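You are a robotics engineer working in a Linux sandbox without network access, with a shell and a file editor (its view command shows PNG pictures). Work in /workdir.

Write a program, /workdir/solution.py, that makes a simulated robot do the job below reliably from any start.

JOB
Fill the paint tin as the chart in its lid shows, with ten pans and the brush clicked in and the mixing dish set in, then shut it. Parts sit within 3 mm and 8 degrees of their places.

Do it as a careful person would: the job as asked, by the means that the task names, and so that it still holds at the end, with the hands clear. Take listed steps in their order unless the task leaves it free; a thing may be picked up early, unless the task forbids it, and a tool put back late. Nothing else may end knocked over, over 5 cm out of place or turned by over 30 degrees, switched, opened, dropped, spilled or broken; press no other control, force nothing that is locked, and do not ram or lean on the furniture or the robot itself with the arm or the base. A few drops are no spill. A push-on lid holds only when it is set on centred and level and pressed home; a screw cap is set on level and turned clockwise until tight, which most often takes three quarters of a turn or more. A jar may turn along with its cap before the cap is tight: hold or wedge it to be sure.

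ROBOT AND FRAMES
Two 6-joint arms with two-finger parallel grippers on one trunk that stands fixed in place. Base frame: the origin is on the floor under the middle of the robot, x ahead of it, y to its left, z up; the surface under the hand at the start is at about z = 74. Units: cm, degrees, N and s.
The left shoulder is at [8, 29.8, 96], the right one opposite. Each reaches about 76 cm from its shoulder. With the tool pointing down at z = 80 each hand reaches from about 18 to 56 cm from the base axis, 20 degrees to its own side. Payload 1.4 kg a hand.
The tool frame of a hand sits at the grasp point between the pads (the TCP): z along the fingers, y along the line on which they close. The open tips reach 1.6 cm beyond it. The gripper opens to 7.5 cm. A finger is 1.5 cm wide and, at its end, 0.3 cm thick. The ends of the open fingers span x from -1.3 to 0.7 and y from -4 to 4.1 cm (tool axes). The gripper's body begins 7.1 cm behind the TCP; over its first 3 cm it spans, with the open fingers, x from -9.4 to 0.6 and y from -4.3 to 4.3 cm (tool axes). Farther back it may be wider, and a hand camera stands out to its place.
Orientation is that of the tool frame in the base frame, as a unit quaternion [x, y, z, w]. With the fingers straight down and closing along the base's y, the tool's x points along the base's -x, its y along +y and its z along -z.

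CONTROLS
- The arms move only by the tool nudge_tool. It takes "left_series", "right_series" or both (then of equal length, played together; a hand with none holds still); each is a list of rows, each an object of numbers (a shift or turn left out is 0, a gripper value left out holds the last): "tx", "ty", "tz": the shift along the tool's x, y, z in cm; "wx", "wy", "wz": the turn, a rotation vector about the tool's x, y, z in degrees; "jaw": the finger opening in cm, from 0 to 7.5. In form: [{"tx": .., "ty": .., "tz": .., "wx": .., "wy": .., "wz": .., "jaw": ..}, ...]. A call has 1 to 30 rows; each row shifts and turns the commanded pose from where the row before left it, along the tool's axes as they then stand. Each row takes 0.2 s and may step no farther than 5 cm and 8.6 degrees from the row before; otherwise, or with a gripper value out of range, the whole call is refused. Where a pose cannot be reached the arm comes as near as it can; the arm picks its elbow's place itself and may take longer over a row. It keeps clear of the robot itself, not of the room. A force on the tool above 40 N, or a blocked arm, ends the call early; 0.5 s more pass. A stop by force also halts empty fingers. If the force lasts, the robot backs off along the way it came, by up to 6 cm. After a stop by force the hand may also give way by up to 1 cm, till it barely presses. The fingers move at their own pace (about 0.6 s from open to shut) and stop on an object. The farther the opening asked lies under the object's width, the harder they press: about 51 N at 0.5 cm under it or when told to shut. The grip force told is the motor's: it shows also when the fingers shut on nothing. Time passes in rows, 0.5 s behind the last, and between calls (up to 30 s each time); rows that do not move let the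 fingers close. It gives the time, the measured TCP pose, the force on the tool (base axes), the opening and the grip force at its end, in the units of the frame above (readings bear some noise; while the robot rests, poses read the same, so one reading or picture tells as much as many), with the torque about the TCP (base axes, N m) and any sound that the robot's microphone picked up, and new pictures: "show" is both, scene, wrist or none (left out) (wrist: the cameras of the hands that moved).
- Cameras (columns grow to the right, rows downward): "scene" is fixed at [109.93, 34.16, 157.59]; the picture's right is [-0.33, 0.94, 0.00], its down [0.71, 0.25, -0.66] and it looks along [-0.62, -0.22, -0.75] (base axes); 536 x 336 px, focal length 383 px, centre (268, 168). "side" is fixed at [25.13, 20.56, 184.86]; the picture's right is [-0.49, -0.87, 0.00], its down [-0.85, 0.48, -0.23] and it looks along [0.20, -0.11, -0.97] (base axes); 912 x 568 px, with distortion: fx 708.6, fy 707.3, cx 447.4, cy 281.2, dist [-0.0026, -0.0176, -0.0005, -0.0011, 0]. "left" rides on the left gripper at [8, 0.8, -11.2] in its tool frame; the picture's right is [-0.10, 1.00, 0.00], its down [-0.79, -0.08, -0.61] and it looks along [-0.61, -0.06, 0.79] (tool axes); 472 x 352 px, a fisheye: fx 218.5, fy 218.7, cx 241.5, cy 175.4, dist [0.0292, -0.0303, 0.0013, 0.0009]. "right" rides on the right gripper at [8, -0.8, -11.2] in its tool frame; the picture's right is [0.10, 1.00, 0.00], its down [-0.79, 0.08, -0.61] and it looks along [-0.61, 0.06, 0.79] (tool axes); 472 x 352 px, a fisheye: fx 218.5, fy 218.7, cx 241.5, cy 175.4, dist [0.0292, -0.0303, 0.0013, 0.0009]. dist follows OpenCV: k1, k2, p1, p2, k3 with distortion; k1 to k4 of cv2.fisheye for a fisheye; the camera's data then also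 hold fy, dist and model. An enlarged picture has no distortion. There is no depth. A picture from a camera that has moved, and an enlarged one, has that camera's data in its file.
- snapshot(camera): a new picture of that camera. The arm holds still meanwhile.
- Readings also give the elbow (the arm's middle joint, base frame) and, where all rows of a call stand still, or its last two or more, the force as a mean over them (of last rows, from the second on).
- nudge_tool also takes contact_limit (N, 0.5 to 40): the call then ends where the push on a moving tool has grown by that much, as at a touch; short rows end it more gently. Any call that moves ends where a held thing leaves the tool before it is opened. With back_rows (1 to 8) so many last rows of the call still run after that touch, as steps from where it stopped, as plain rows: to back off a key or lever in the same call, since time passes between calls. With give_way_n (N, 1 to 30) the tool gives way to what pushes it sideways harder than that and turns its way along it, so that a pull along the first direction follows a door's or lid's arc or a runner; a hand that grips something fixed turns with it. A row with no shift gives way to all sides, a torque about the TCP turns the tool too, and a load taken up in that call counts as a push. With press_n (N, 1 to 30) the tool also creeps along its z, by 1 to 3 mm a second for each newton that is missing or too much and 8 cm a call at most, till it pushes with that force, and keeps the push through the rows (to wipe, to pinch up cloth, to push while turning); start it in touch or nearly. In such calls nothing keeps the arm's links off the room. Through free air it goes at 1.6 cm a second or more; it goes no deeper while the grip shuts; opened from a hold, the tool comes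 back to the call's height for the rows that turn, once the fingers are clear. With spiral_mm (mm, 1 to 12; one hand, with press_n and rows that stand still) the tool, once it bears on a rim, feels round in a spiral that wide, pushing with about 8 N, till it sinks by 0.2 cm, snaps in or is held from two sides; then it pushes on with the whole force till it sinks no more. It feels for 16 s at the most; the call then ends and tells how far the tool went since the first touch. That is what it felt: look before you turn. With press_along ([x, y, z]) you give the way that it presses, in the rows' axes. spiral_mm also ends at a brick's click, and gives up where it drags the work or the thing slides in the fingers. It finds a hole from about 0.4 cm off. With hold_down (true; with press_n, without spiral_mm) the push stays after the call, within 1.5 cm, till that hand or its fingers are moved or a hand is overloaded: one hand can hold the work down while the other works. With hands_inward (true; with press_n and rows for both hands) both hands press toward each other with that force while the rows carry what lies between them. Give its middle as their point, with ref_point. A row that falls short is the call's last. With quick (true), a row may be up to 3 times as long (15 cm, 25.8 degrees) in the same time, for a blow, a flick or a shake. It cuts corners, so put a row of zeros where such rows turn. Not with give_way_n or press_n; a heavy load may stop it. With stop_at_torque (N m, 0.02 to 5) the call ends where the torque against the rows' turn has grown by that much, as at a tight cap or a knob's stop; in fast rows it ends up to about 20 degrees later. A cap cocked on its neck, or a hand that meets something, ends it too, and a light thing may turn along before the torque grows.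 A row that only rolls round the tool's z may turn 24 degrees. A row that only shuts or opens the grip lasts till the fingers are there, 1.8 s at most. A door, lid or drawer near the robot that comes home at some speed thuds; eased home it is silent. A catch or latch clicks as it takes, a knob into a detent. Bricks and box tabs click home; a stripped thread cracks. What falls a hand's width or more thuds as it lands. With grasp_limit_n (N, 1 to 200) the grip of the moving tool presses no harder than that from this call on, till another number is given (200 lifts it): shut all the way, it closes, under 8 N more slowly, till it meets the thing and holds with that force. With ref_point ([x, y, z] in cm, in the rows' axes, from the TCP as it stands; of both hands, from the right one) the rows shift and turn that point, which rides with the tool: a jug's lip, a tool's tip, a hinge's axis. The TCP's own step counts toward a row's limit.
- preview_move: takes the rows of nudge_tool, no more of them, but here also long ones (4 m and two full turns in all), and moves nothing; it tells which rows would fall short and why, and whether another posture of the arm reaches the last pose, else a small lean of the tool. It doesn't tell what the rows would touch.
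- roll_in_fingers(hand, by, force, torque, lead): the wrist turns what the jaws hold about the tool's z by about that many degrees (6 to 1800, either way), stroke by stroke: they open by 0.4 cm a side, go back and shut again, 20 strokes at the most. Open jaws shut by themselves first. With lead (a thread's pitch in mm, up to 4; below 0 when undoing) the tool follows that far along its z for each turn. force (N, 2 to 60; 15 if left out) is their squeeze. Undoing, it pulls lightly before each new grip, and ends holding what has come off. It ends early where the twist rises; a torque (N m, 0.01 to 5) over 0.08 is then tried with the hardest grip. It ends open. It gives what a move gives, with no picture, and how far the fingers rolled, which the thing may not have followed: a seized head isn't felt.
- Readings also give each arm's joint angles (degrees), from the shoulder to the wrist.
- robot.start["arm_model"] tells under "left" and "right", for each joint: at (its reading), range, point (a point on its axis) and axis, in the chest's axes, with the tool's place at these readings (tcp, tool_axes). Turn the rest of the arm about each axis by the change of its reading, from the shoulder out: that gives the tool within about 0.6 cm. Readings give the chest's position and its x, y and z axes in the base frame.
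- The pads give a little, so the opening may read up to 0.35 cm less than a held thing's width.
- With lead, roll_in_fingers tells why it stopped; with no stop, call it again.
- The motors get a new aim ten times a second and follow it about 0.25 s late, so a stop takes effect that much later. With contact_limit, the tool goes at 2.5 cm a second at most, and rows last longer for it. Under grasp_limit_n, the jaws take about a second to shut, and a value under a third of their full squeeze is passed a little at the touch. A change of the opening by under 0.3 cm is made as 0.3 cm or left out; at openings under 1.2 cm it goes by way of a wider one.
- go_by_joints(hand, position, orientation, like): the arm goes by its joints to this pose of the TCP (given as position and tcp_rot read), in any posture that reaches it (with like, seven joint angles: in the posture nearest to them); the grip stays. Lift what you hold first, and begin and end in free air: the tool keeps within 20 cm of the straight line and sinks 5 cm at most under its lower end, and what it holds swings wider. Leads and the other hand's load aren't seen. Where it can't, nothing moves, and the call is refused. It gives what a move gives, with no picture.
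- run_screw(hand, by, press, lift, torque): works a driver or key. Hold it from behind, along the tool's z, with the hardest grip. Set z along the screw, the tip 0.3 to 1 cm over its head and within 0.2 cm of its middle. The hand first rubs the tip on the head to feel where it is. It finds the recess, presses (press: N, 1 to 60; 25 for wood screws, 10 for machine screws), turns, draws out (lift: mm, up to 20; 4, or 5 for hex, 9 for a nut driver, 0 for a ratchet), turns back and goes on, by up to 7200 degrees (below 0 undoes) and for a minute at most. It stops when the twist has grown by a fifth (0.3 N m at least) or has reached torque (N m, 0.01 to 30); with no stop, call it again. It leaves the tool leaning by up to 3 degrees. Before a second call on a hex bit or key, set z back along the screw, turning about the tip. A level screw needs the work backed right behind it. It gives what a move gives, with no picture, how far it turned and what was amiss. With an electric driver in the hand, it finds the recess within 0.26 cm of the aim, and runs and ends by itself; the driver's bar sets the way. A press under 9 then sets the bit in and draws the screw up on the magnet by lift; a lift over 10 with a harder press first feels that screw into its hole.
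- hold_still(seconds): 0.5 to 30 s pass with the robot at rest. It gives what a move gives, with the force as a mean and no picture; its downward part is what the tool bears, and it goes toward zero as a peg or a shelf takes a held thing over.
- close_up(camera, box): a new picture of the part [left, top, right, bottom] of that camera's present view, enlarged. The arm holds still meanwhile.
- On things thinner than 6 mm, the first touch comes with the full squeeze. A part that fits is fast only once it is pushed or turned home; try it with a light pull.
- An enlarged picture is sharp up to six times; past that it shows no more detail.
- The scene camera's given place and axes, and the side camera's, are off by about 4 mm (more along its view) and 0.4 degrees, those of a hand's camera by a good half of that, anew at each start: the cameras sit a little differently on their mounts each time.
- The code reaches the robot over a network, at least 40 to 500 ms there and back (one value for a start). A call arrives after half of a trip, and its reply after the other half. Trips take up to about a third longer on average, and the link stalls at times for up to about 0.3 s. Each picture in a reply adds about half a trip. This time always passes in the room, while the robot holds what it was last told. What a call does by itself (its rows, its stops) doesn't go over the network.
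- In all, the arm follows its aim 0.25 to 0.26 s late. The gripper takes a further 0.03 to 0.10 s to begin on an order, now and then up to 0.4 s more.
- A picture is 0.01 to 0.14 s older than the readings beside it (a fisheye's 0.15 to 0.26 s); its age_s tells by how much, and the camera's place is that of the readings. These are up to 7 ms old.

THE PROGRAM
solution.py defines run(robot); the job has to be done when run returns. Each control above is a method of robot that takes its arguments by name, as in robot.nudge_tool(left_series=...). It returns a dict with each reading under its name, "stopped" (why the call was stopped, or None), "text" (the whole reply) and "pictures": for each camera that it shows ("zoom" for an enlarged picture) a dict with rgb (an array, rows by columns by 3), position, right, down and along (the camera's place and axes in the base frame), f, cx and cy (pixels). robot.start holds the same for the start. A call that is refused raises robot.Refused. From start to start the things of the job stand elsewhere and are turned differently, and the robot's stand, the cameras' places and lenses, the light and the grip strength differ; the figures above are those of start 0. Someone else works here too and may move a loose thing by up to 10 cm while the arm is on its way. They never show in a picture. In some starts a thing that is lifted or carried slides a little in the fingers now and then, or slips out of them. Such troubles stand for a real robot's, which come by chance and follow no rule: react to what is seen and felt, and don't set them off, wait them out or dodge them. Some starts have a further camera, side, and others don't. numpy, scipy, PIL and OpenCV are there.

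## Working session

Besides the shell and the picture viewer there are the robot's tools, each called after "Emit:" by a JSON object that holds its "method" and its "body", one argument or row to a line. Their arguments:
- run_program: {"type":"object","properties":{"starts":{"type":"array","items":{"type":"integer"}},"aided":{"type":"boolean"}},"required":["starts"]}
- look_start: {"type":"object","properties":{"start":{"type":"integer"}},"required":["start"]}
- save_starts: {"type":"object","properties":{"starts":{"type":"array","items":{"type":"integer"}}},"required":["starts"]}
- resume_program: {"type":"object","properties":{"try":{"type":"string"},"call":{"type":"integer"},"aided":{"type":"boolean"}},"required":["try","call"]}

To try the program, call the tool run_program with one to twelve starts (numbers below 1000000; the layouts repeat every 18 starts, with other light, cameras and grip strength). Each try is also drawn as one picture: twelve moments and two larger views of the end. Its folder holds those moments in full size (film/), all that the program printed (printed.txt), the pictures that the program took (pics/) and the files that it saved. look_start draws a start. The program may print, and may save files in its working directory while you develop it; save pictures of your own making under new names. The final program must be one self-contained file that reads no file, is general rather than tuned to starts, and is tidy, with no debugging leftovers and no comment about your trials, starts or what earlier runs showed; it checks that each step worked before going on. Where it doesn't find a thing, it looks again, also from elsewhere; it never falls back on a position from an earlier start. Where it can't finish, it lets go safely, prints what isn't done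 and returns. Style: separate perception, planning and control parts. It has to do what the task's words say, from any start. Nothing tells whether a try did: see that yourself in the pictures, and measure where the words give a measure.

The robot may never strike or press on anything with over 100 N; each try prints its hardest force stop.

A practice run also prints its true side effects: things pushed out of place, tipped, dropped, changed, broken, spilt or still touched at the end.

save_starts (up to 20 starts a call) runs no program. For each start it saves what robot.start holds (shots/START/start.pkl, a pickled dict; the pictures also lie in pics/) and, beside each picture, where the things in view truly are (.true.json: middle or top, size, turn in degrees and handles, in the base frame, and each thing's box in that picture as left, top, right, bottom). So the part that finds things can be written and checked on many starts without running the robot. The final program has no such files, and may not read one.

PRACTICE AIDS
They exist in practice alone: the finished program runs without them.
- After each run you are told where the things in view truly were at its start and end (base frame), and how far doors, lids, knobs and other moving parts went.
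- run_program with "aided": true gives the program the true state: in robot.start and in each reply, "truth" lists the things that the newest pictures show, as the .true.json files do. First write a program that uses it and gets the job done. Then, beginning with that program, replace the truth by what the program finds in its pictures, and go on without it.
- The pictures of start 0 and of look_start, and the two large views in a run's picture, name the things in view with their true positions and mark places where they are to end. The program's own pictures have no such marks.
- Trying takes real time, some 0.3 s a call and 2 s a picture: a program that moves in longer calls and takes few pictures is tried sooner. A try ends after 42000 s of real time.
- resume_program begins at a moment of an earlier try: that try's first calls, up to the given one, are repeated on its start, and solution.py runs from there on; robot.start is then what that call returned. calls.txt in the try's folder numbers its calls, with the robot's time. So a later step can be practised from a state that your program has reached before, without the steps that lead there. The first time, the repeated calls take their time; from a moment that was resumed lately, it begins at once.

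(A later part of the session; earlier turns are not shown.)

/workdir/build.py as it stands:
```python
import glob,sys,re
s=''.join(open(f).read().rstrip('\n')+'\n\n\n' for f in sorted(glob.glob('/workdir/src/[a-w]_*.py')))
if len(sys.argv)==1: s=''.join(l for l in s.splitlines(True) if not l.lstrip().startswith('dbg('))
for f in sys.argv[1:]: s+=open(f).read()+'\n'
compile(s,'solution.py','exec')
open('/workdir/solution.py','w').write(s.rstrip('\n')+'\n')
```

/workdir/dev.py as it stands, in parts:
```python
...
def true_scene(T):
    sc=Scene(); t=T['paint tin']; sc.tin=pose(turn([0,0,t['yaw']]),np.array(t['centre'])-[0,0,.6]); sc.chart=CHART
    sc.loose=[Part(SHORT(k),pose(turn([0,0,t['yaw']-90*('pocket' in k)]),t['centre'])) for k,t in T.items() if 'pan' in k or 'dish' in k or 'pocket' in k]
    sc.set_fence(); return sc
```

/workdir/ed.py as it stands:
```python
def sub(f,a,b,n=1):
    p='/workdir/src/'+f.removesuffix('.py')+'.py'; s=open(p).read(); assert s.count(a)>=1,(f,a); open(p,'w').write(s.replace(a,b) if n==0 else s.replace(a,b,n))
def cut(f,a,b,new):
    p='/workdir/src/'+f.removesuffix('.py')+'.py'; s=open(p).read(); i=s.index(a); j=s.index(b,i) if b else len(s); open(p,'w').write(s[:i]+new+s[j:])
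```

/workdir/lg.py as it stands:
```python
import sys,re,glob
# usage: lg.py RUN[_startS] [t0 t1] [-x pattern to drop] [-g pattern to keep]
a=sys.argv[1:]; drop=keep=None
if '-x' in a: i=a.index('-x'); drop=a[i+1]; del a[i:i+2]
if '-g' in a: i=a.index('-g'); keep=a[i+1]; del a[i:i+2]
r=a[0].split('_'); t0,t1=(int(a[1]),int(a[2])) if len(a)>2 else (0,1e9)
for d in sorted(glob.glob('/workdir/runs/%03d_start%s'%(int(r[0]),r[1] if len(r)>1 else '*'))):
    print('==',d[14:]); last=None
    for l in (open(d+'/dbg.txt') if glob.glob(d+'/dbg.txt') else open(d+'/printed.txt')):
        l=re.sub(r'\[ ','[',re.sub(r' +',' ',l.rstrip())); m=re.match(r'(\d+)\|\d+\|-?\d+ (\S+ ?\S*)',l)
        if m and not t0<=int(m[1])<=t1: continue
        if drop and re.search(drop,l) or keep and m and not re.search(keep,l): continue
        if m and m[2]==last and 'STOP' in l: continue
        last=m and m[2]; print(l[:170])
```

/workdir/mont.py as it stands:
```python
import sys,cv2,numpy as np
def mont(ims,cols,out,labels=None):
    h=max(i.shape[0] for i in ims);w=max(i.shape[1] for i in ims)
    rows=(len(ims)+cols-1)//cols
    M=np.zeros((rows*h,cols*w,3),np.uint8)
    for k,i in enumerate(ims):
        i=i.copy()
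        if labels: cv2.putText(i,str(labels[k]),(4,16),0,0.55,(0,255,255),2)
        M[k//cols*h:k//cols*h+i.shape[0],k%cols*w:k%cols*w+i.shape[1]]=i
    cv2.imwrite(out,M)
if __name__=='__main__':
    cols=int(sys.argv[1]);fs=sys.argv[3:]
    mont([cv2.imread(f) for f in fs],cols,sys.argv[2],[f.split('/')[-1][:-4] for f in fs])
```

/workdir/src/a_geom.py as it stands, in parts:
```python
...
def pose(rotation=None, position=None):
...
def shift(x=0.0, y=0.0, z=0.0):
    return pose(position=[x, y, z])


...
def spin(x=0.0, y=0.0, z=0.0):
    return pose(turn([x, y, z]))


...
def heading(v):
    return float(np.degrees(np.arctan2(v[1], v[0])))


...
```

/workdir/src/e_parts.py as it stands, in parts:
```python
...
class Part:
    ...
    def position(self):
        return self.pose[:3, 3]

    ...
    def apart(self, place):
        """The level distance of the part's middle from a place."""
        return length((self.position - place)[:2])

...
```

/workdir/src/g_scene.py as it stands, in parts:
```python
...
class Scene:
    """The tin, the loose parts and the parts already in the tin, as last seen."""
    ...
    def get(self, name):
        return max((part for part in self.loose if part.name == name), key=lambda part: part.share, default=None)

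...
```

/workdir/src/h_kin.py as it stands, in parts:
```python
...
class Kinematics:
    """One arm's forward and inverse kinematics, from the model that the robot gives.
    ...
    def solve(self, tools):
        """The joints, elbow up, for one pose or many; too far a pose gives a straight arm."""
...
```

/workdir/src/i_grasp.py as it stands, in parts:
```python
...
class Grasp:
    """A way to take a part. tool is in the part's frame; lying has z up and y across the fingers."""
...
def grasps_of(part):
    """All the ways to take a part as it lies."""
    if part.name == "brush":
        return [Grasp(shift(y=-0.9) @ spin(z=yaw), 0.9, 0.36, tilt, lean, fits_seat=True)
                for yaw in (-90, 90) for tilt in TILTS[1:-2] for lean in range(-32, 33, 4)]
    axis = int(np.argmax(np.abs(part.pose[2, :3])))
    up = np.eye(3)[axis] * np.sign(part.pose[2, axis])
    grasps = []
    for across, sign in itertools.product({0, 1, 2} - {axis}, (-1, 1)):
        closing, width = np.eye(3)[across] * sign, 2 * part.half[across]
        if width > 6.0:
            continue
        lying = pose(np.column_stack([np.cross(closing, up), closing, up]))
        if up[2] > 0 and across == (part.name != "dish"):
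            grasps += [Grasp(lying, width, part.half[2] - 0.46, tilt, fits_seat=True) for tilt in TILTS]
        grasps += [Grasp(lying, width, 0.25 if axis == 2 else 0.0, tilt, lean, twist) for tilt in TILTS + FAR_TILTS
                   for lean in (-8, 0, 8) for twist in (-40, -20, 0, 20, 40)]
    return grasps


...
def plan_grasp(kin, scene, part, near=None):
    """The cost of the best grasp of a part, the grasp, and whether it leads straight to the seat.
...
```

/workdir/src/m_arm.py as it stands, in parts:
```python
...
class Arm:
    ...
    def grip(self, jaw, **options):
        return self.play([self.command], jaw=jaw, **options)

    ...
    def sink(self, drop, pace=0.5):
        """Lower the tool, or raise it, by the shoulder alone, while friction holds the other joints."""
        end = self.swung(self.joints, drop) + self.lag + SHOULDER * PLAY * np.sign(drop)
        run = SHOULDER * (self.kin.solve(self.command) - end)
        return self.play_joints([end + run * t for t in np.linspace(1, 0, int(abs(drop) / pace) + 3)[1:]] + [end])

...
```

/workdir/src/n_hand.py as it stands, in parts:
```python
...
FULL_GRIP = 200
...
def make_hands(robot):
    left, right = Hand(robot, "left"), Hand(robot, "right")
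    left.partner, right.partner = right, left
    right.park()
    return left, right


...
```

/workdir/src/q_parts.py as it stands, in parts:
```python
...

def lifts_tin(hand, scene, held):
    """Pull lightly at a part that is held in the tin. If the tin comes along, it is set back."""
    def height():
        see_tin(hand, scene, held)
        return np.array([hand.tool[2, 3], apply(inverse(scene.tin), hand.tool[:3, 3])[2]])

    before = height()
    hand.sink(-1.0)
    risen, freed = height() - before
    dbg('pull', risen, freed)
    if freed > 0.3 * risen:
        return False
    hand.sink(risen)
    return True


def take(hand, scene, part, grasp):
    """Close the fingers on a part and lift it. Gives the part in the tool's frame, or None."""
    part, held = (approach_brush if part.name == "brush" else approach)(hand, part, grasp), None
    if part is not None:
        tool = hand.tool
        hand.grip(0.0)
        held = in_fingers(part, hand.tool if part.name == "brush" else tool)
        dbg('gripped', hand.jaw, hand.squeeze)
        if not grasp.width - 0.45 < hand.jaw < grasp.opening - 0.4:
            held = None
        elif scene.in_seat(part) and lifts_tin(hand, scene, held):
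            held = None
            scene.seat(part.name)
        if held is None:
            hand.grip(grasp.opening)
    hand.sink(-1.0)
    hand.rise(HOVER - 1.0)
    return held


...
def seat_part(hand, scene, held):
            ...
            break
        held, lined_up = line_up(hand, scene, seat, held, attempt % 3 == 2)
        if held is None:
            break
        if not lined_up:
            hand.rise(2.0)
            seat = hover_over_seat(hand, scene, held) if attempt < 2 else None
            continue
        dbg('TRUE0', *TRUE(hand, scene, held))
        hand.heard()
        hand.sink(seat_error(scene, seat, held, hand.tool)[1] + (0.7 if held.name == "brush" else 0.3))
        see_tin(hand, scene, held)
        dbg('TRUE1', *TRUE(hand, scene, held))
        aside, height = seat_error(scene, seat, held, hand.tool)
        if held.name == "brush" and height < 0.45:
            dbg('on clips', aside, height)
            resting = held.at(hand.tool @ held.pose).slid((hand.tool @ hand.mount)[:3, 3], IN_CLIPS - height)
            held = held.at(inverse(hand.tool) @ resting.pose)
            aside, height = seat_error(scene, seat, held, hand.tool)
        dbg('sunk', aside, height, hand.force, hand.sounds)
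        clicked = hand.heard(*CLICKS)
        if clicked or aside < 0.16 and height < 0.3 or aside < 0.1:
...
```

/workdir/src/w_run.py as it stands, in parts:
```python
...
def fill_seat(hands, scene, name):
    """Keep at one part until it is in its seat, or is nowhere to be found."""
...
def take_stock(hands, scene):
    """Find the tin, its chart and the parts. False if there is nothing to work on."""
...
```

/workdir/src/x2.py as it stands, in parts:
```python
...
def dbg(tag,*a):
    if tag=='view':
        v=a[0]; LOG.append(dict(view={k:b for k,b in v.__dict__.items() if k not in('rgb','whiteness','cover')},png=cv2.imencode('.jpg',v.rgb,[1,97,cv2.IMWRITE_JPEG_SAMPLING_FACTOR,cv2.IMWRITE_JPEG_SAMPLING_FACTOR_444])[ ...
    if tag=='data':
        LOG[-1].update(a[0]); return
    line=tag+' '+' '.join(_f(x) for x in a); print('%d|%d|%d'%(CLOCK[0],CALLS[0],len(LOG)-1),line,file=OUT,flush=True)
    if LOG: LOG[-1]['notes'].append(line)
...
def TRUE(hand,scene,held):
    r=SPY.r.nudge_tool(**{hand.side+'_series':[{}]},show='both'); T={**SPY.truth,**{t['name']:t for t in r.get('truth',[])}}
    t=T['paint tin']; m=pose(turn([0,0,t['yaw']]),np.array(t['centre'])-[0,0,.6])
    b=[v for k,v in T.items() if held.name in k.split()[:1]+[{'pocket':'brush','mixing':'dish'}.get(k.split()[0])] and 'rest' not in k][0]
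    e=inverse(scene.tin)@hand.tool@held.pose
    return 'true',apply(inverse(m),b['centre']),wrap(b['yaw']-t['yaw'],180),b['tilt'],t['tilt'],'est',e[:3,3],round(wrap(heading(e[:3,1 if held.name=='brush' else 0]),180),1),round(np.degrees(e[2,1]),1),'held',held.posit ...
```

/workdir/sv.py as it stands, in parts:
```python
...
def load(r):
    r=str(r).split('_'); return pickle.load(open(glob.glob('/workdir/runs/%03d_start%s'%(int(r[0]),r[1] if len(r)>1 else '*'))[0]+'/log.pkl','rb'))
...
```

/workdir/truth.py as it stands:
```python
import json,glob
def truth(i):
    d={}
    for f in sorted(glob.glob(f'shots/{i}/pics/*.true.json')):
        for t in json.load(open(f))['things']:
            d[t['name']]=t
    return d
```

```bash
cd /workdir; for r in 31_0 31_2 31_15 32_3 32_4 32_5 37_1 37_4 37_5; do echo == $r; python3 lg.py $r -g 'hover brush|plan|gripped|astride' | awk '/hover brush/{f=1} f' | head -12 | cut -c1-120 | grep -v hover; done
```

```text
== 31_0
1070|714|237 plan 4.06 -3 16 0.90 True
1079|720|240 astride (0.84 [-0.06 0.08 0.1 ] 0.52)
1081|721|240 gripped 0.78
The tin is filled and shut.
== 31_2
847|586|174 plan 3.44 4 16 0.90 True
856|592|177 astride (0.81 [0.03 0.09 -0.03] 0.34)
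858|593|177 gripped 0.76
948|641|188 plan 0.26 11 0 0.90 True
978|656|192 plan 2.35 -10 0 0.90 True
987|662|195 astride (0.76 [-0.02 -0.24 0.31] 0.74)
989|663|195 gripped 0.76
1070|708|206 plan 0.12 4 0 0.90 True
== 31_15
1139|735|281 plan 3.34 4 16 0.90 True
1151|743|285 astride (0.83 [0.05 -0.11 -0.01] 0.44)
1153|744|285 gripped 0.75
Not done: the lid was not heard and seen to shut.
== 32_3
1033|698|213 plan 5.94 -10 20 0.90 True
1042|704|216 astride (0.88 [0.01 -0.19 -0.03] 0.74)
1043|705|216 gripped 0.78 52.70
== 32_4
1503|963|283 plan 3.85 18 -16 0.90 True
1512|969|286 astride (0.84 [0.06 -0.22 -0.27] 0.79)
1514|970|286 gripped 0.72 52.60
1648|1063|320 plan 0.18 11 0 0.90 True
1666|1073|324 astride (0.79 [0.06 0.15 -0.08] 0.58)
1668|1074|324 gripped 0.75 52.70
== 32_5
804|563|173 plan 3.44 11 -16 0.90 True
813|569|176 astride (0.82 [-0.01 0.01 -0.44] 0.60)
814|570|176 gripped 0.76 59.60
== 37_1
358|320|233 plan 0.17 4 0 0.90 True
381|332|237 astride (0.88 [-0.07 0.08 -0.32] 0.77 [-2.2 -5.2 6.6])
383|333|237 gripped 0.75 53.20
427|358|246 plan 12.88 -26 8 1.90 False
435|361|247 plan inf -26 -8 1.90 False
448|371|253 plan 16.26 -26 8 1.90 False
457|376|255 gripped 1.80 53.40
495|396|257 plan 0.04 4 0.00 3.00 True
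506|402|259 gripped 2.87 52.90
584|447|270 plan 0.28 -3 0.00 3.00 True
599|454|272 gripped 2.90 53.00
== 37_4
67|59|28 plan 3.91 18 -16 0.90 True
81|67|31 astride (0.73 [0.31 -0.12 -0.16] 1.78 [-1.8 0.1 2.2])
83|68|31 gripped 0.75 53.10
== 37_5
57|56|25 plan 3.68 11 -16 0.90 True
69|64|28 astride (0.85 [-0.15 0.08 -0.5 ] 0.55 [-4.2 -0.8 3.4])
71|65|28 gripped 0.76 59.50
```

```bash
cd /workdir
python3 lg.py 29_8 -g 'hover brush|plan|gripped|take|held|astride' | awk '/hover brush/{f=1} f' | head -30 | cut -c1-150
cat > t51.py <<'E'
from dev import *
st=pickle.load(open('shots/3/start.pkl','rb'))
K={h:Kinematics(st,h) for h in('left','right')}
for s in range(18):
    sc=true_scene(truth(s)); p=sc.get('brush')
    (c,g,d),h=min(((plan_grasp(k,sc,p),h) for h,k in K.items()),key=lambda r:r[0][0])
    k=K[h]; rad=heading(p.position-k.shoulder)
    print(s,p.position.round(1),'yaw %.0f'%heading(p.pose[:3,1]),h,'dist %.1f rad %.0f'%(p.apart(k.shoulder),rad),'cost %.1f'%c,d,'tilt',g.tilt,'lean',g.lean,'elbow %.0f'%k.solve(p.pose@g.tool)[2], 'fence',round(sc.fence[1]-p.position@sc.fence[0],1))
E
python3 t51.py
```

```text
2037|1419|438 hover brush () None
2049|1427|442 hover brush ((brush 0.77)) [1.83 -1.08 -0.01 -8.36 -0.14 4.98]
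2049|1427|442 plan 12.87 11 -32 0.90 True
2053|1429|443 take (0.67 9.31 [-0.95 -1.76 0.9 0.53 2.89 -1.16])
2064|1434|444 take None
2070|1439|445 hover brush ((brush 0.65)) [2.32 0.47 0.44 0.87 -1.16 8.98]
2070|1439|445 plan 11.66 -3 -28 0.90 True
2074|1441|446 take (0.71 7.49 [-0.9 -1.4 0.51 0.27 1.7 -0.19])
2085|1446|447 take None
2092|1451|448 hover brush ((brush 0.62)) [2.78 1. 1.12 6.87 0.02 -2.85]
2092|1451|448 plan 8.37 11 -20 0.90 True
2095|1454|449 hover brush () None
2108|1462|453 hover brush ((brush 0.69)) [2.64 -0.67 0.96 -3.19 -0.02 2.23]
2108|1462|453 plan 7.61 4 -20 0.90 True
2112|1464|454 take (0.65 3.36 [0.04 0.37 -0.57 -1.35 -0.63 -0.41])
2117|1467|455 take (0.62 0.57 [0.09 0.01 -0.08 -0.07 -0.46 0.25])
2119|1468|455 gripped 0.76
2137|1476|457 held (0.74 [0.04 -0.07 -0.02 -2.44 -0. 2.23])
2140|1479|459 held (0.71 [-0. -0.07 0.02 -3.24 -0. 0.93])
2269|1583|499 hover brush ((blue 0.92) (purple 0.84) (pink 0.79) (green 0.78) (brown 0.76) (orange 0.76) (yellow 0.69) (red 0.57)) None
2351|1683|583 hover brush ((pink 0.87) (orange 0.81) (red 0.81) (yellow 0.61) (blank 0.75)) None
2434|1781|665 hover brush ((purple 0.89) (brown 0.83) (pink 0.80) (red 0.80) (orange 0.76) (green 0.70) (yellow 0.61) (blank 0.72)) None
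2487|1845|717 hover brush ((brown 0.88) (blue 0.85) (purple 0.85) (red 0.81) (pink 0.77) (orange 0.66) (green 0.63) (yellow 0.62)) None
2566|1939|795 hover brush ((purple 0.85) (brown 0.83) (pink 0.83) (red 0.80) (green 0.76) (orange 0.73) (yellow 0.61) (blank 0.73)) None
2645|2035|875 hover brush ((purple 0.86) (brown 0.84) (pink 0.83) (red 0.80) (orange 0.76) (green 0.71) (yellow 0.64) (blank 0.72)) None
2703|2106|934 hover brush ((purple 0.85) (red 0.81) (brown 0.76) (orange 0.63)) None
2735|2138|958 plan 1.38 25 0.00 3.00 True
2738|2140|959 take (0.93 8.71 [-0.46 0.19 -0.94 0.06 0.61 0.3 ])
2753|2147|960 take (0.82 1.35 [-0.27 -0.04 -0.05 -0.07 -0.25 0.18])
2759|2150|961 take (0.84 0.48 [0. -0.03 0.06 0.39 -0.08 0.3 ])
0 [64.2 45.2 75.8] yaw -90 left dist 60.2 rad 15 cost 4.0 True tilt -3 lean 16 elbow 38 fence 10.4
1 [25.2 64.5 75.8] yaw -46 left dist 39.5 rad 61 cost 0.0 True tilt 4 lean 0 elbow 101 fence 5.7
2 [64.2 40.2 75.8] yaw -90 left dist 59.1 rad 10 cost 3.3 True tilt 4 lean 16 elbow 43 fence 9.5
3 [64.2 50.2 75.8] yaw -90 left dist 61.6 rad 19 cost 5.6 True tilt -18 lean 16 elbow 37 fence 2.0
4 [63.1 42.1 75.8] yaw -90 left dist 58.4 rad 12 cost 3.3 True tilt 11 lean -16 elbow 45 fence 8.9
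5 [63.7 39.8 75.8] yaw -91 left dist 58.5 rad 10 cost 3.3 True tilt 11 lean -16 elbow 45 fence 2.0
6 [64.2 40.2 75.8] yaw -90 left dist 59.1 rad 10 cost 3.3 True tilt 4 lean 16 elbow 43 fence 2.2
7 [64.2 40.2 75.8] yaw -90 left dist 59.1 rad 10 cost 3.7 True tilt 11 lean -16 elbow 40 fence 6.3
8 [69.2 35.2 75.8] yaw -90 left dist 63.4 rad 5 cost 8.5 True tilt 18 lean -24 elbow 36 fence 7.2
9 [62.7 41.8 75.8] yaw -89 left dist 57.9 rad 12 cost 2.9 True tilt 18 lean -12 elbow 39 fence 6.3
10 [64.2 45.2 75.8] yaw -90 left dist 60.2 rad 15 cost 4.4 True tilt -10 lean 16 elbow 42 fence 2.1
11 [64.2 35.2 75.8] yaw -90 left dist 58.4 rad 5 cost 3.2 True tilt 4 lean 16 elbow 47 fence 6.7
12 [62.9 44.7 75.8] yaw -89 left dist 58.8 rad 14 cost 3.5 True tilt 11 lean -16 elbow 41 fence 2.3
13 [64.  40.9 75.8] yaw -91 left dist 59.0 rad 11 cost 3.7 True tilt 11 lean -16 elbow 40 fence 7.1
14 [63.8 40.4 75.8] yaw -91 left dist 58.7 rad 10 cost 3.5 True tilt 11 lean -16 elbow 43 fence 4.9
15 [64.2 40.2 75.8] yaw -90 left dist 59.1 rad 10 cost 3.3 True tilt 4 lean 16 elbow 43 fence 2.4
16 [64.2 35.2 75.8] yaw -90 left dist 58.4 rad 5 cost 3.2 True tilt 4 lean 16 elbow 47 fence 2.5
17 [64.2 45.2 75.8] yaw -90 left dist 60.2 rad 15 cost 4.0 True tilt -3 lean 16 elbow 38 fence 5.6
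```

```bash
cd /workdir; python3 - <<'E'
from ed import *
sub('i_grasp',"Grasp(shift(y=-0.9) @ spin(z=yaw), 0.9, 0.36, tilt, lean, fits_seat=True)","Grasp(shift(y=-0.9) @ spin(z=yaw) @ shift(y=lean / 200), 0.9, 0.36, tilt, lean, fits_seat=True)")
sub('q_parts',"""        tool = hand.tool
        hand.grip(0.0)
""","""        tool = hand.tool
        if part.name == "brush" and abs(grasp.lean) > 14:
            close_leaning(hand, grasp)
        hand.grip(0.0, grasp_limit_n=FULL_GRIP)
""")
sub('q_parts',"def lifts_tin(",'''def close_leaning(hand, grasp):
    """Shut leaning fingers by steps while they bear on the brush's rest, so that they sink as they close."""
    for jaw in (grasp.width + 0.6, grasp.width + 0.3):
        hand.grip(jaw)
        hand.sink(1.0)
        dbg('closing', hand.jaw, hand.tool[:3, 3])
    hand.grip(0.0, grasp_limit_n=5)
    dbg('closing', hand.jaw, hand.tool[:3, 3])


def lifts_tin(''')
sub('q_parts',"        dbg('TRUE0', *TRUE(hand, scene, held))\n","")
sub('q_parts',"        dbg('TRUE1', *TRUE(hand, scene, held))\n","")
E
cat > e.py <<'E'
def run(robot):
    hands, scene = make_hands(robot), Scene()
    take_stock(hands, scene)
    fill_seat(hands, scene, 'brush')
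E
python3 build.py e.py src/x2.py; cat src/w_run.py src/p_survey.py
```

```text
# =============================================================================
# The job
# =============================================================================


def search_round_tin(hands, scene, name):
    look_round_tin(hands, scene)
    if scene.get(name) is None:
        search_near(nearest_hand(hands, scene.tin[:3, 3]), scene, name, scene.tin[:3, 3])


def look_closer(hands, scene, name):
    """Read the paint of the loose pans from close by, the spare ones first, until one has this name."""
    pans = [part for part in scene.loose if part.name in PAINTS and name in scene.chart]
    names = [part.name for part in pans] + list(scene.seated)
    for part in sorted(pans, key=lambda part: part.name in scene.chart and names.count(part.name) == 1):
        hand = best_hand(hands, scene, part)
        if hover_over(hand, scene, part) is None and scene.get(name) is None:
            search_near(hand, scene, part.name, part.position)
        if scene.get(name) is not None:
            break


def find_part(hands, scene, name, or_stand_in=False):
    """The part of this name, sought ever more widely if it is not known; or None."""
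    while scene.get(name) is None:
        made = scene.searches[name]
        stand_in = scene.stand_in(name, 12.0 if made < 3 else np.inf) if or_stand_in else None
        if stand_in is not None or made == 2 + len(SURVEYS):
            return stand_in
        scene.searches[name] += 1
        dbg('SEARCH', name, made)
        if made < 2:
            (search_round_tin, look_closer)[made](hands, scene, name)
        else:
            survey_parts(hands, scene, SURVEYS[made - 2], lambda: scene.get(name) is not None)
    return scene.get(name)


def fill_seat(hands, scene, name):
    """Keep at one part until it is in its seat, or is nowhere to be found."""
    kins = [hand.kin for hand in hands]
    for attempt in range(10):
        part = None if name in scene.seated else find_part(hands, scene, name, True)
        if part is None:
            return
        dbg('PART', name, attempt, part.name, part.position)
        if seating_cost(kins, scene, name) > DETOUR_COST - 1.0:
            move_tin(hands, scene, lambda scene: filling_cost(kins, scene))
        place_part(hands, scene, part, name)


def check_seats(hands, scene):
    """Look over the filled tin. Parts that turn up elsewhere lose their seats; gives those seen nowhere."""
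    doubtful = sorted(scene.seated)
    for hand in glances(hands, scene):
        if see_tin(hand, scene):
            doubtful = [name for name in doubtful if not is_seated(hand, scene, name)]
        dbg('CHECK', doubtful)
        if not doubtful:
            break
    unseen = []
    for name in doubtful:
        scene.seated.remove(name)
        part = find_part(hands, scene, name)
        if part is None or scene.in_seat(part):
            scene.seat(name)
            unseen += [name] * (part is None)
    return unseen


def guarded(step, hands, *arguments):
    """Run a step. If a move is refused or a measurement breaks down, let go and give None."""
    try:
        return step(hands, *arguments)
    except (hands[0].robot.Refused, ValueError, ArithmeticError, IndexError, cv2.error) as trouble:
        dbg('TROUBLE', traceback.format_exc())
        print(f"The step {step.__name__} was broken off: {trouble}")
        for hand in hands:
            hand.free()
        return None


def take_stock(hands, scene):
    """Find the tin, its chart and the parts. False if there is nothing to work on."""
    for hand in reversed(hands):
        hand.calibrate()
    if not survey_tin(hands, scene):
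        return False
    for survey in SURVEYS:
        survey_parts(hands, scene, survey, lambda: not scene.missing())
        if len(scene.missing()) <= 2:
            break
    if len(scene.missing()) == len(scene.seats):
        return False
    scene.set_fence()
    dbg('MISSING', scene.missing(), scene.fence)
    return True


def do_job(hands, scene):
    """Gives a list of what is not done."""
    if not any(guarded(take_stock, hands, scene) for _ in range(2)):
        return ["the open tin and its parts were not found"]
    for _ in range(3):
        for name in scene.seats:
            guarded(fill_seat, hands, scene, name)
        unseen = guarded(check_seats, hands, scene) or []
        undone = [f"{name} is not in its place" for name in scene.seats if name not in scene.seated]
        dbg('FILLED', undone, unseen)
        if not undone:
            break
    else:
        return undone + ["the lid is left open"]
    if not any(guarded(shut_lid, hands, scene) for _ in range(2)):
        undone.append("the lid was not heard and seen to shut")
    return undone + [f"{name} was put in, but was not seen there in the end" for name in unseen]


def run(robot):
    hands, scene = make_hands(robot), Scene()
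    undone = do_job(hands, scene)
    for hand in hands:
        hand.park(scene.fence)
    print("Not done: " + "; ".join(undone) + "." if undone else "The tin is filled and shut.")
# =============================================================================
# Control: looking for things
# =============================================================================

# Hand (0 left, 1 right), azimuth and tilt of the poses from which the table is surveyed.
STATIONS = [(0, 10, 17), (0, -25, 17), (1, -25, 17), (1, 10, 17), (0, 45, 17), (0, 80, 17), (0, 75, -8),
            (0, 25, -8), (0, -25, -8), (1, -55, 17), (1, -25, -8), (1, 25, -8), (1, 50, 17), (1, 80, 4)]

# Ever finer surveys: the least strength of a spot, how often it may be looked at, the number of stations.
SURVEYS = [(5.0, 1, 5), (2.3, 2, len(STATIONS)), (1.6, 2, len(STATIONS))]


def visit_stations(hands, scene):
    """Go to each station in turn, and give the hand that is there."""
    for index, azimuth, tilt in STATIONS:
        hand = hands[index]
        hand.go(hand.station(azimuth, *((34, 103) if tilt > 0 else (26, 97)), tilt), scene.fence, jaw=7.5)
        yield hand


def sight_tin(hand, scene):
    """Look for the open tin anywhere before the hand. Gives the view and the tin's fit or None."""
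    view = hand.look()
    ahead = view.position + 17.0 * unit(view.pose[:3, 2] * [1, 1, 0])
    rough = search_tin(view, shift(*(ahead[:2] - [0, 5.9]), TABLE_Z + 0.8), 24.0, np.arange(0, 360, 8), 0.5)
    view = hand.zoom(apply(rough, [0, 5.9, 0]), 16.0)
    fit = find_tin(view, rough, 8.0, scene.chart)
    dbg('tin', fit and (fit.share, fit.count, fit.pose[:3, 3], read_chart(view, fit)))
    return view, fit if fit is not None and abs(fit.pose[2, 3] - TABLE_Z) < 6.0 else None


def survey_tin(hands, scene):
    """Find the open tin; if its chart is not known, read it until two views agree."""
    charts = []
    for first in visit_stations(hands, scene):
        for hand in itertools.chain([first], glances(hands, scene)):
            view, fit = sight_tin(hand, scene)
            if fit is None:
                break
            scene.tin, scene.raised = fit.pose, fit.extra[0]
            charts.append(read_chart(view, fit))
            scene.chart = scene.chart or (charts[-1] if charts[-1] in charts[:-1] else None)
            if scene.chart:
                return True
    return False


def see_tin(hand, scene, held=None):
    """Measure the tin anew from where the hand is. False if it is not in sight."""
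    view = hand.look()
    if held is not None:
        cover_solid(view, apply(hand.tool, held.corners), 0.15)
    fit = track_tin(view, scene.tin, scene.raised, scene.chart)
    dbg('see tin', fit and (fit.share, fit.count, step_between(scene.tin, fit.pose), fit.extra))
    if fit is not None:
        scene.tin, scene.raised = fit.pose, fit.extra[0]
    return fit is not None


def examine(hand, scene, done, least, wanted, tin_too=False):
    """Look closely at the spots in view, the plainest first, until done() holds."""
    checked = []
    for place, strength in find_spots(hand.look()):
        if done() or strength < least or len(checked) >= 14:
            break
        if (wanted(place) and (tin_too or not scene.on_tin(place, 1.0))
                and all(length(place - other) > 3.5 for other in checked)):
            checked.append(place)
            parts = find_parts(hand.zoom(place, 7.5), place)
            dbg('spot', place, strength, [(part.name, part.share) for part in parts])
            scene.absorb(parts, tin_too)
    return checked


def survey_parts(hands, scene, survey, done):
    """Search the table from station after station, until done() holds."""
    least, tries, stations = survey
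    checked = []

    def wanted(place):
        in_reach = min(length((place - hand.kin.shoulder)[:2]) for hand in hands) < 73.0 and place[0] > 5.0
        return (in_reach and length((place - hand.tool[:3, 3])[:2]) < 42.0
                and all(part.distance(place) > 2.0 for part in scene.loose if part.name != "blank")
                and sum(length(place - other) < 2.5 for other in checked) < tries)

    for hand in itertools.islice(visit_stations(hands, scene), stations):
        checked += examine(hand, scene, done, least, wanted)
        if done():
            break


def look_out(hand, place):
    """A pose from which the hand's camera overlooks the surroundings of a place."""
    offset = (place - hand.kin.shoulder)[:2]
    azimuth = heading(offset) * hand.outward
    radius = np.clip(length(offset) - 6.0, 22.0, 48.0)
    return hand.station(azimuth, radius, 93.0, np.interp(radius, (22.0, 48.0), (-5.0, 20.0)))


def search_near(hand, scene, name, place):
    """Look for a part round the place where it was lost, also on the tin."""
    for side in (0.0, 12.0, -12.0):
        hand.go(look_out(hand, place + side * unit(np.cross(UP, place - hand.kin.shoulder))), scene.fence, jaw=7.5)
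        if length((place - scene.tin[:3, 3])[:2]) < 28.0:
            see_tin(hand, scene)
        for tin_too in (False, True):
            examine(hand, scene, lambda: scene.get(name) is not None, 2.0,
                    lambda spot: length((spot - place)[:2]) < 16.0 and scene.on_tin(spot, 1.0) == tin_too, tin_too)
        if scene.get(name) is not None:
            return True
    return False


def glances(hands, scene):
    """Overlook the tin from straight ahead, then from either side; gives the hand each time."""
    middle = apply(scene.tin, [0, 3.0, 0])
    hand = nearest_hand(hands, middle)
    for side in (0.0, 10.0, -10.0):
        place = middle + side * unit(np.cross(UP, middle - hand.kin.shoulder))
        hand.go(shift(z=2.0) @ look_out(hand, place), scene.fence, jaw=7.5)
        yield hand


def look_round_tin(hands, scene):
    """Measure the tin anew, and take in what lies near it. False if it is nowhere to be found."""
    middle = apply(scene.tin, [0, 5.9, 0])
    hand = nearest_hand(hands, middle)
    hand.go(look_out(hand, middle), scene.fence, jaw=7.5)
    if not see_tin(hand, scene):
        return survey_tin(hands, scene)
    examine(hand, scene, lambda: False, 3.5, lambda spot: scene.on_tin(spot, 12.0)
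            and all(part.distance(spot) > 2.0 for part in scene.loose))
    return True
```

Emit:
{"method": "run_program", "body": {
  "starts": [8,26],
  "aided": true
}}

```text
start 8: the program ran to its end; ended at 322 s after 236 calls; force stops 0; side effects: none; picture: runs/038_start8/film.png
truly, at the start (base frame, cm): paint tin middle [47.2, 9.3, 75.6], turned 94.0 degrees; mixing dish middle [71.5, 24.3, 75.3], turned 48.0 degrees; yellow paint pan middle [54.5, 23.8, 75.3], turned 27.0 degrees; orange paint pan middle [71.5, -10.5, 75.3], turned 134.0 degrees; red paint pan middle [56.8, 37.0, 75.3], turned 145.0 degrees; pink paint pan middle [48.1, -15.5, 75.3], turned 79.0 degrees; purple paint pan middle [51.6, 39.5, 75.3], turned 9.0 degrees; blue paint pan middle [49.4, -25.8, 75.3], turned 110.0 degrees; teal paint pan middle [58.1, -23.7, 75.3], turned -142.0 degrees; green paint pan middle [44.8, 35.9, 74.9], turned 164.0 degrees; brown paint pan middle [65.1, -26.2, 75.3], turned -118.0 degrees; black paint pan middle [64.1, 33.3, 75.3], turned -163.0 degrees; pocket brush middle [69.2, 35.2, 75.8], turned -90.0 degrees; paint tin lid middle [35.5, 8.5, 74.7], turned to 178.7 degrees (shut 0.0, open 180.0); white paint pan middle [53.6, -29.8, 75.3], turned -91.0 degrees; grey paint pan middle [61.1, 23.3, 75.3], turned -80.0 degrees
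truly, at the end (base frame, cm): paint tin middle [55.3, 18.9, 75.4], turned 166.0 degrees; mixing dish middle [71.5, 24.3, 75.3], turned 48.0 degrees; yellow paint pan middle [54.4, 43.5, 75.3], turned 86.0 degrees; orange paint pan middle [71.5, -10.5, 75.3], turned 134.0 degrees; red paint pan middle [57.0, 45.0, 75.3], turned 70.0 degrees; pink paint pan middle [48.1, -15.5, 75.3], turned 79.0 degrees; purple paint pan middle [50.6, 46.9, 75.0], turned 5.0 degrees; blue paint pan middle [49.4, -25.8, 75.3], turned 110.0 degrees; teal paint pan middle [58.1, -23.7, 75.3], turned -142.0 degrees; green paint pan middle [41.1, 39.7, 74.9], turned 162.0 degrees; brown paint pan middle [65.1, -26.2, 75.3], turned -118.0 degrees; black paint pan middle [64.1, 33.3, 75.3], turned -163.0 degrees; pocket brush middle [57.8, 18.3, 75.8], turned 167.0 degrees; grey paint pan middle [61.6, 25.0, 75.3], turned -131.0 degrees; paint tin lid middle [52.5, 7.4, 75.4], turned to 180.0 degrees (shut 0.0, open 180.0); grey work mat middle [61.0, 0.0, 74.4], turned -90.0 degrees
truly, parts that move: paint tin lid turns from 0 (shut) to 180 (open) degrees: 178.7 at the start, 178.5 to 180 on the way, 180 at the end

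start 26: the program ran to its end; ended at 314 s after 249 calls; force stops 0; side effects: none; picture: runs/038_start26/film.png
truly, at the start (base frame, cm): paint tin middle [47.2, 9.3, 75.6], turned 94.0 degrees; mixing dish middle [71.5, 24.3, 75.3], turned 48.0 degrees; yellow paint pan middle [54.5, 23.8, 75.3], turned 27.0 degrees; orange paint pan middle [71.5, -10.5, 75.3], turned 134.0 degrees; red paint pan middle [56.8, 37.0, 75.3], turned 145.0 degrees; pink paint pan middle [48.1, -15.5, 75.3], turned 79.0 degrees; purple paint pan middle [51.6, 39.5, 75.3], turned 9.0 degrees; blue paint pan middle [49.4, -25.8, 75.3], turned 110.0 degrees; teal paint pan middle [58.1, -23.7, 75.3], turned -142.0 degrees; green paint pan middle [44.8, 35.9, 74.9], turned 164.0 degrees; brown paint pan middle [65.1, -26.2, 75.3], turned -118.0 degrees; black paint pan middle [64.1, 33.3, 75.3], turned -163.0 degrees; pocket brush middle [69.2, 35.2, 75.8], turned -90.0 degrees; white paint pan middle [53.6, -29.8, 75.3], turned -91.0 degrees; paint tin lid middle [35.5, 8.5, 74.7], turned to 178.7 degrees (shut 0.0, open 180.0); grey paint pan middle [61.1, 23.3, 75.3], turned -80.0 degrees
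truly, at the end (base frame, cm): paint tin middle [47.3, 9.3, 75.5], turned 94.0 degrees; mixing dish middle [71.5, 24.3, 75.3], turned 48.0 degrees; yellow paint pan middle [54.5, 23.8, 75.3], turned 27.0 degrees; orange paint pan middle [71.5, -10.5, 75.3], turned 134.0 degrees; red paint pan middle [56.8, 37.0, 75.3], turned 145.0 degrees; pink paint pan middle [48.1, -15.5, 75.3], turned 79.0 degrees; purple paint pan middle [51.6, 39.5, 75.3], turned 9.0 degrees; blue paint pan middle [49.4, -25.8, 75.3], turned 110.0 degrees; teal paint pan middle [58.1, -23.7, 75.3], turned -142.0 degrees; green paint pan middle [44.8, 35.9, 74.9], turned 164.0 degrees; brown paint pan middle [65.1, -26.2, 75.3], turned -118.0 degrees; black paint pan middle [64.1, 33.3, 75.3], turned -163.0 degrees; pocket brush middle [47.4, 6.8, 76.0], turned 94.0 degrees; paint tin lid middle [35.5, 8.5, 74.7], turned to 180.0 degrees (shut 0.0, open 180.0); grey work mat middle [61.0, 0.0, 74.4], turned -90.0 degrees; grey paint pan middle [61.1, 23.3, 75.3], turned -80.0 degrees
truly, parts that move: paint tin lid turns from 0 (shut) to 180 (open) degrees: 178.7 at the start, 178.7 to 180 on the way, 180 at the end
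```

```bash
cd /workdir; python3 sm.py 38; python3 lg.py 38_8 60 400 -x 'spot|line up' | cut -c1-160;  python3 lg.py 38_26 60 400 -x 'spot|line up|see tin' | cut -c1-160
```

```text
038_start26 | [68 MISSING (dish brush) ([ 1. -0. -0.] 74.90)] bru@313 ...ss | 
038_start8 | [65 MISSING (dish) ([1.   0.03 0.  ] 74.71)] bru@321 .sssD.ss | 
== 038_start8
65|63|32 MISSING (dish) ([1. 0.03 0. ] 74.71)
65|63|32 PART brush 0 brush [71.25 36.66 78.54]
72|66|33 hover brush ((brush 0.95) (black 0.99)) [0.86 1. -0.93 1.68 -0.01 0.01]
72|66|33 plan 11.05 18 -28 0.90 True
76|68|34 aim (0.94 1.60 [69.87 35.37 77.56])
81|71|35 aim (0.93 0.38 [69.63 35.39 77.48])
85|74|36 astride (0.89 [0.8 0.13 0.41] 3.46 [-11.2 -0.9 2.1])
94|79|37 aim (0.92 1.31 [69.59 35.42 77.48])
97|81|38 aim (0.91 0.39 [69.67 35.35 77.51])
101|84|39 astride (0.89 [0.34 -0.05 0.2 ] 1.41 [1.5 0.6 1.6])
104|86|39 closing 1.50 [69.2 35.6 78.59]
107|88|39 closing 1.20 [69.5 35.63 78.51]
108|89|39 closing 0.86 [69.55 35.61 78.51]
109|90|39 gripped 0.76 54.30
123|96|40 see tin (1.00 317 [-0.11 1.31 -0.12 0.81 0.57 -0.01] [0.19])
126|98|41 held (0.74 [0.05 0.04 -0. -4.66 -0. 0.65])
126|99|42 see tin (1.00 302 [0.3 0.05 -0.11 0.44 -0.01 0.4 ] [-0.01])
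130|101|43 held (0.66 [-0.01 0.02 -0. -1.98 0. -0.37])
130|102|44 see tin (1.00 310 [-0.03 0.05 -0.09 0.39 0.1 -0.08] [0.15])
133|104|45 see tin (0.99 303 [-0.04 0.13 -0.24 3.25 -0.33 -0.02] [0.61])
133|104|45 sunk 0.49 1.88 [-3.6 3.7 9.8] ()
139|108|46 held (0.68 [-0.01 -0.08 -0. -2.77 -0. 0.26])
139|109|47 see tin (0.98 303 [0.02 -0.12 0.08 -2.73 0.29 0.01] [0.4])
142|111|48 held (0.70 [0. -0.04 -0. -2.81 -0. 0.11])
142|112|49 see tin (0.99 305 [-0.03 0.05 -0.01 1.48 -0.04 0.02] [0.64])
145|114|50 see tin (0.98 302 [-0.08 0.14 -0.2 1.23 -0.2 -0.11] [0.64])
145|114|50 sunk 0.52 1.93 [-6.2 3.6 9.5] ()
151|118|51 held (0.76 [0.02 -0.08 -0. -5.85 -0. 0.6 ])
151|119|52 see tin (0.99 306 [0.05 -0.13 0.11 -1.22 0.16 0.07] [0.48])
154|121|53 held (0.78 [-0. -0.01 -0. -2.78 0. 0.14])
154|122|54 see tin (1.00 308 [-0.02 0.08 -0.16 1.33 0.1 -0.04] [0.55])
157|124|55 see tin (1.00 307 [-0.08 0.12 -0.13 -0.16 -0.12 -0.11] [0.8])
157|124|55 sunk 0.48 2.00 [-5.8 4.4 10.5] ()
164|128|56 held (0.83 [0. 0.08 -0. -4.6 -0. -0.53])
164|129|57 see tin (1.00 314 [0.1 -0.16 0.12 -0.38 0.12 0.08] [0.53])
177|135|58 held (0.84 [0. 0.04 -0. -3.6 0. 0.05])
177|136|59 see tin (1.00 318 [-0.06 0.04 -0.17 0.47 0.07 -0.03] [0.69])
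180|138|60 held (0.85 [0. 0. -0. -1.4 0. -0. ])
180|139|61 see tin (1.00 324 [-0.1 -0.05 -0.1 0.07 0.09 -0.09] [0.67])
183|141|62 held (0.85 [0. 0.02 -0. -1.92 -0. -0.02])
183|142|63 see tin (1.00 327 [-0.05 -0.07 -0.04 0.05 0.03 -0.04] [0.6])
202|150|64 held (0.85 [-0. 0.02 -0. -4. 0. 0.24])
202|151|65 see tin (1.00 336 [-0.5 -0.19 0.05 -0.72 -0.16 1.02] [0.61])
209|156|66 clutter 2.07 [55.32 32.27 75.2 ]
215|159|67 clutter 1.70 [58.24 17.34 75.2 ]
220|162|68 clutter 2.04 [52.75 34.7 75.2 ]
223|165|69 clutter 2.01 [50.32 32.13 75.2 ]
225|168|70 clutter 1.94 [48.1 22.06 75.2 ]
228|171|71 clutter 1.91 [47.96 27.06 75.2 ]
230|174|72 clutter 2.01 [45.53 24.49 75.2 ]
233|177|73 clutter 1.88 [45.39 29.49 75.2 ]
242|181|73 set down [57.93 17.66 77.18] [1.3 -1. 8. ]
248|185|73 PART brush 1 brush [57.93 17.66 77.18]
251|188|74 hover brush ((brush 1.00) (blank 0.93) (blank 0.82) (blank 0.80) (blank 0.79) (blank 0.78) (blank 0.77)) [-0.01 -1.03 -0.37 -4.19 0.05 0.66]
251|188|74 plan 0.59 18 0 0.90 True
256|190|75 aim (0.82 1.98 [58.29 17.65 76.72])
259|192|76 aim (0.84 0.79 [58.05 17.69 76.78])
262|195|77 astride (0.76 [0.21 0.06 -0.24] 1.11 [-8.3 2.3 5.2])
264|196|77 gripped 0.74 54.10
267|198|77 heard: pop
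271|201|78 see tin (1.00 336 [9.45 -8.75 0.8 -0.53 -1.26 71.09] [0.98])
275|204|79 see tin (0.99 318 [-0.36 -1.1 -0.44 -0.75 -0.27 0.34] [0.16])
278|206|80 held (0.94 [-0. -0.13 0. -0.64 -0. 0.01])
278|207|81 see tin (0.99 310 [0.27 0.02 -0.1 0.09 -0.04 -0.13] [0.05])
291|213|82 held (0.94 [-0.01 -0. 0. 0.02 -0. -0.18])
291|214|83 see tin (0.99 313 [-0.03 -0.03 0.01 -0.06 0. -0.02] [0.14])
294|216|84 see tin (0.99 308 [0.12 0.03 -0.07 -0.01 -0.07 0.01] [0.07])
294|216|84 on clips 0.09 0.42
294|216|84 sunk 0.32 0.09 [-2. 0.3 4.3] ()
300|220|85 held (0.74 [-0.02 0.03 0. -0.98 -0. -0.45])
300|221|86 see tin (0.99 315 [-0.16 -0.03 0.08 0.11 0.05 0.01] [0.01])
309|225|87 held (0.77 [0. 0. 0. 0.02 -0. 0.01])
309|226|88 see tin (0.99 313 [-0.01 0.02 -0.03 -0.2 0.03 0.01] [0.19])
312|228|89 see tin (1.00 309 [0.18 0.08 -0.05 -0.09 -0.12 -0.01] [0.13])
312|228|89 on clips 0.03 0.10
312|228|89 sunk 0.02 0.12 [-4.9 0.7 2.5] ()
313|229|89 press 6 [-5.5 1. 6.7] ()
315|230|89 press 11 [0.2 0.1 12.4] (heard: snap)
321|235|90 see tin (0.98 316 [-0.35 0.02 0.32 0.07 0.13 -0.07] [0.08])
321|236|91 seated brush (0.88 [-0. -0.27 0.08 -0.51 -0. 0.78])
321|236|91 DONE brush True True
== 038_start26
68|62|31 MISSING (dish brush) ([1. -0. -0.] 74.90)
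68|62|31 SEARCH brush 0
116|112|73 SEARCH brush 1
116|112|73 SEARCH brush 2
173|153|100 SEARCH brush 3
197|180|123 PART brush 0 brush [71.16 33.51 78.49]
213|183|124 hover brush ((dish 0.94) (black 0.72)) None
219|190|129 PART brush 1 brush [70.65 35.33 78.06]
228|193|130 hover brush ((black 0.77)) [-0.36 -0.28 -0.3 -2.58 -0. 4.71]
228|193|130 plan 15.12 18 -32 0.90 True
232|195|131 aim None
237|197|131 PART brush 2 brush [71.03 35.57 77.75]
240|200|132 hover brush ((brush 0.93) (black 0.79)) [0.73 -0.15 -0.12 0.76 0.02 -0.69]
240|200|132 plan 15.01 18 -28 0.90 True
244|202|133 aim (0.86 1.51 [69.74 35.42 77.49])
247|204|134 aim (0.83 0.11 [69.59 35.5 77.44])
253|208|135 astride (0.72 [-0.08 -0.05 -0.27] 0.09 [-6.1 -0.9 2.1])
257|210|135 closing 1.51 [68.85 35.67 78.53]
260|212|135 closing 1.22 [69.02 35.69 78.48]
261|213|135 closing 0.90 [69. 35.69 78.45]
262|214|135 gripped 0.78 53.60
280|222|137 held (0.92 [0.01 -0. 0. 0.09 0. 0.05])
286|226|139 held (0.89 [-0.01 -0.01 0. 0.07 0. -0.04])
290|229|141 held (0.95 [0.01 0. 0. -0. 0. 0.07])
293|232|143 on clips 0.05 0.31
293|232|143 sunk 0.20 0.10 [-3.6 1.5 4.6] ()
299|236|144 held (0.73 [0.02 0.02 0. -0.6 0. 0.45])
302|239|146 held (0.72 [-0.01 0. 0. -0.05 0. -0.08])
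305|242|148 on clips 0.10 0.11
305|242|148 sunk 0.10 0.12 [-4.7 2.4 3.3] ()
307|243|148 press 6 [-4.1 1.5 4.6] (heard: snap)
313|249|150 seated brush (0.89 [0.02 -0.22 0.09 -2.19 -0. 0.08])
313|249|150 DONE brush True True
```

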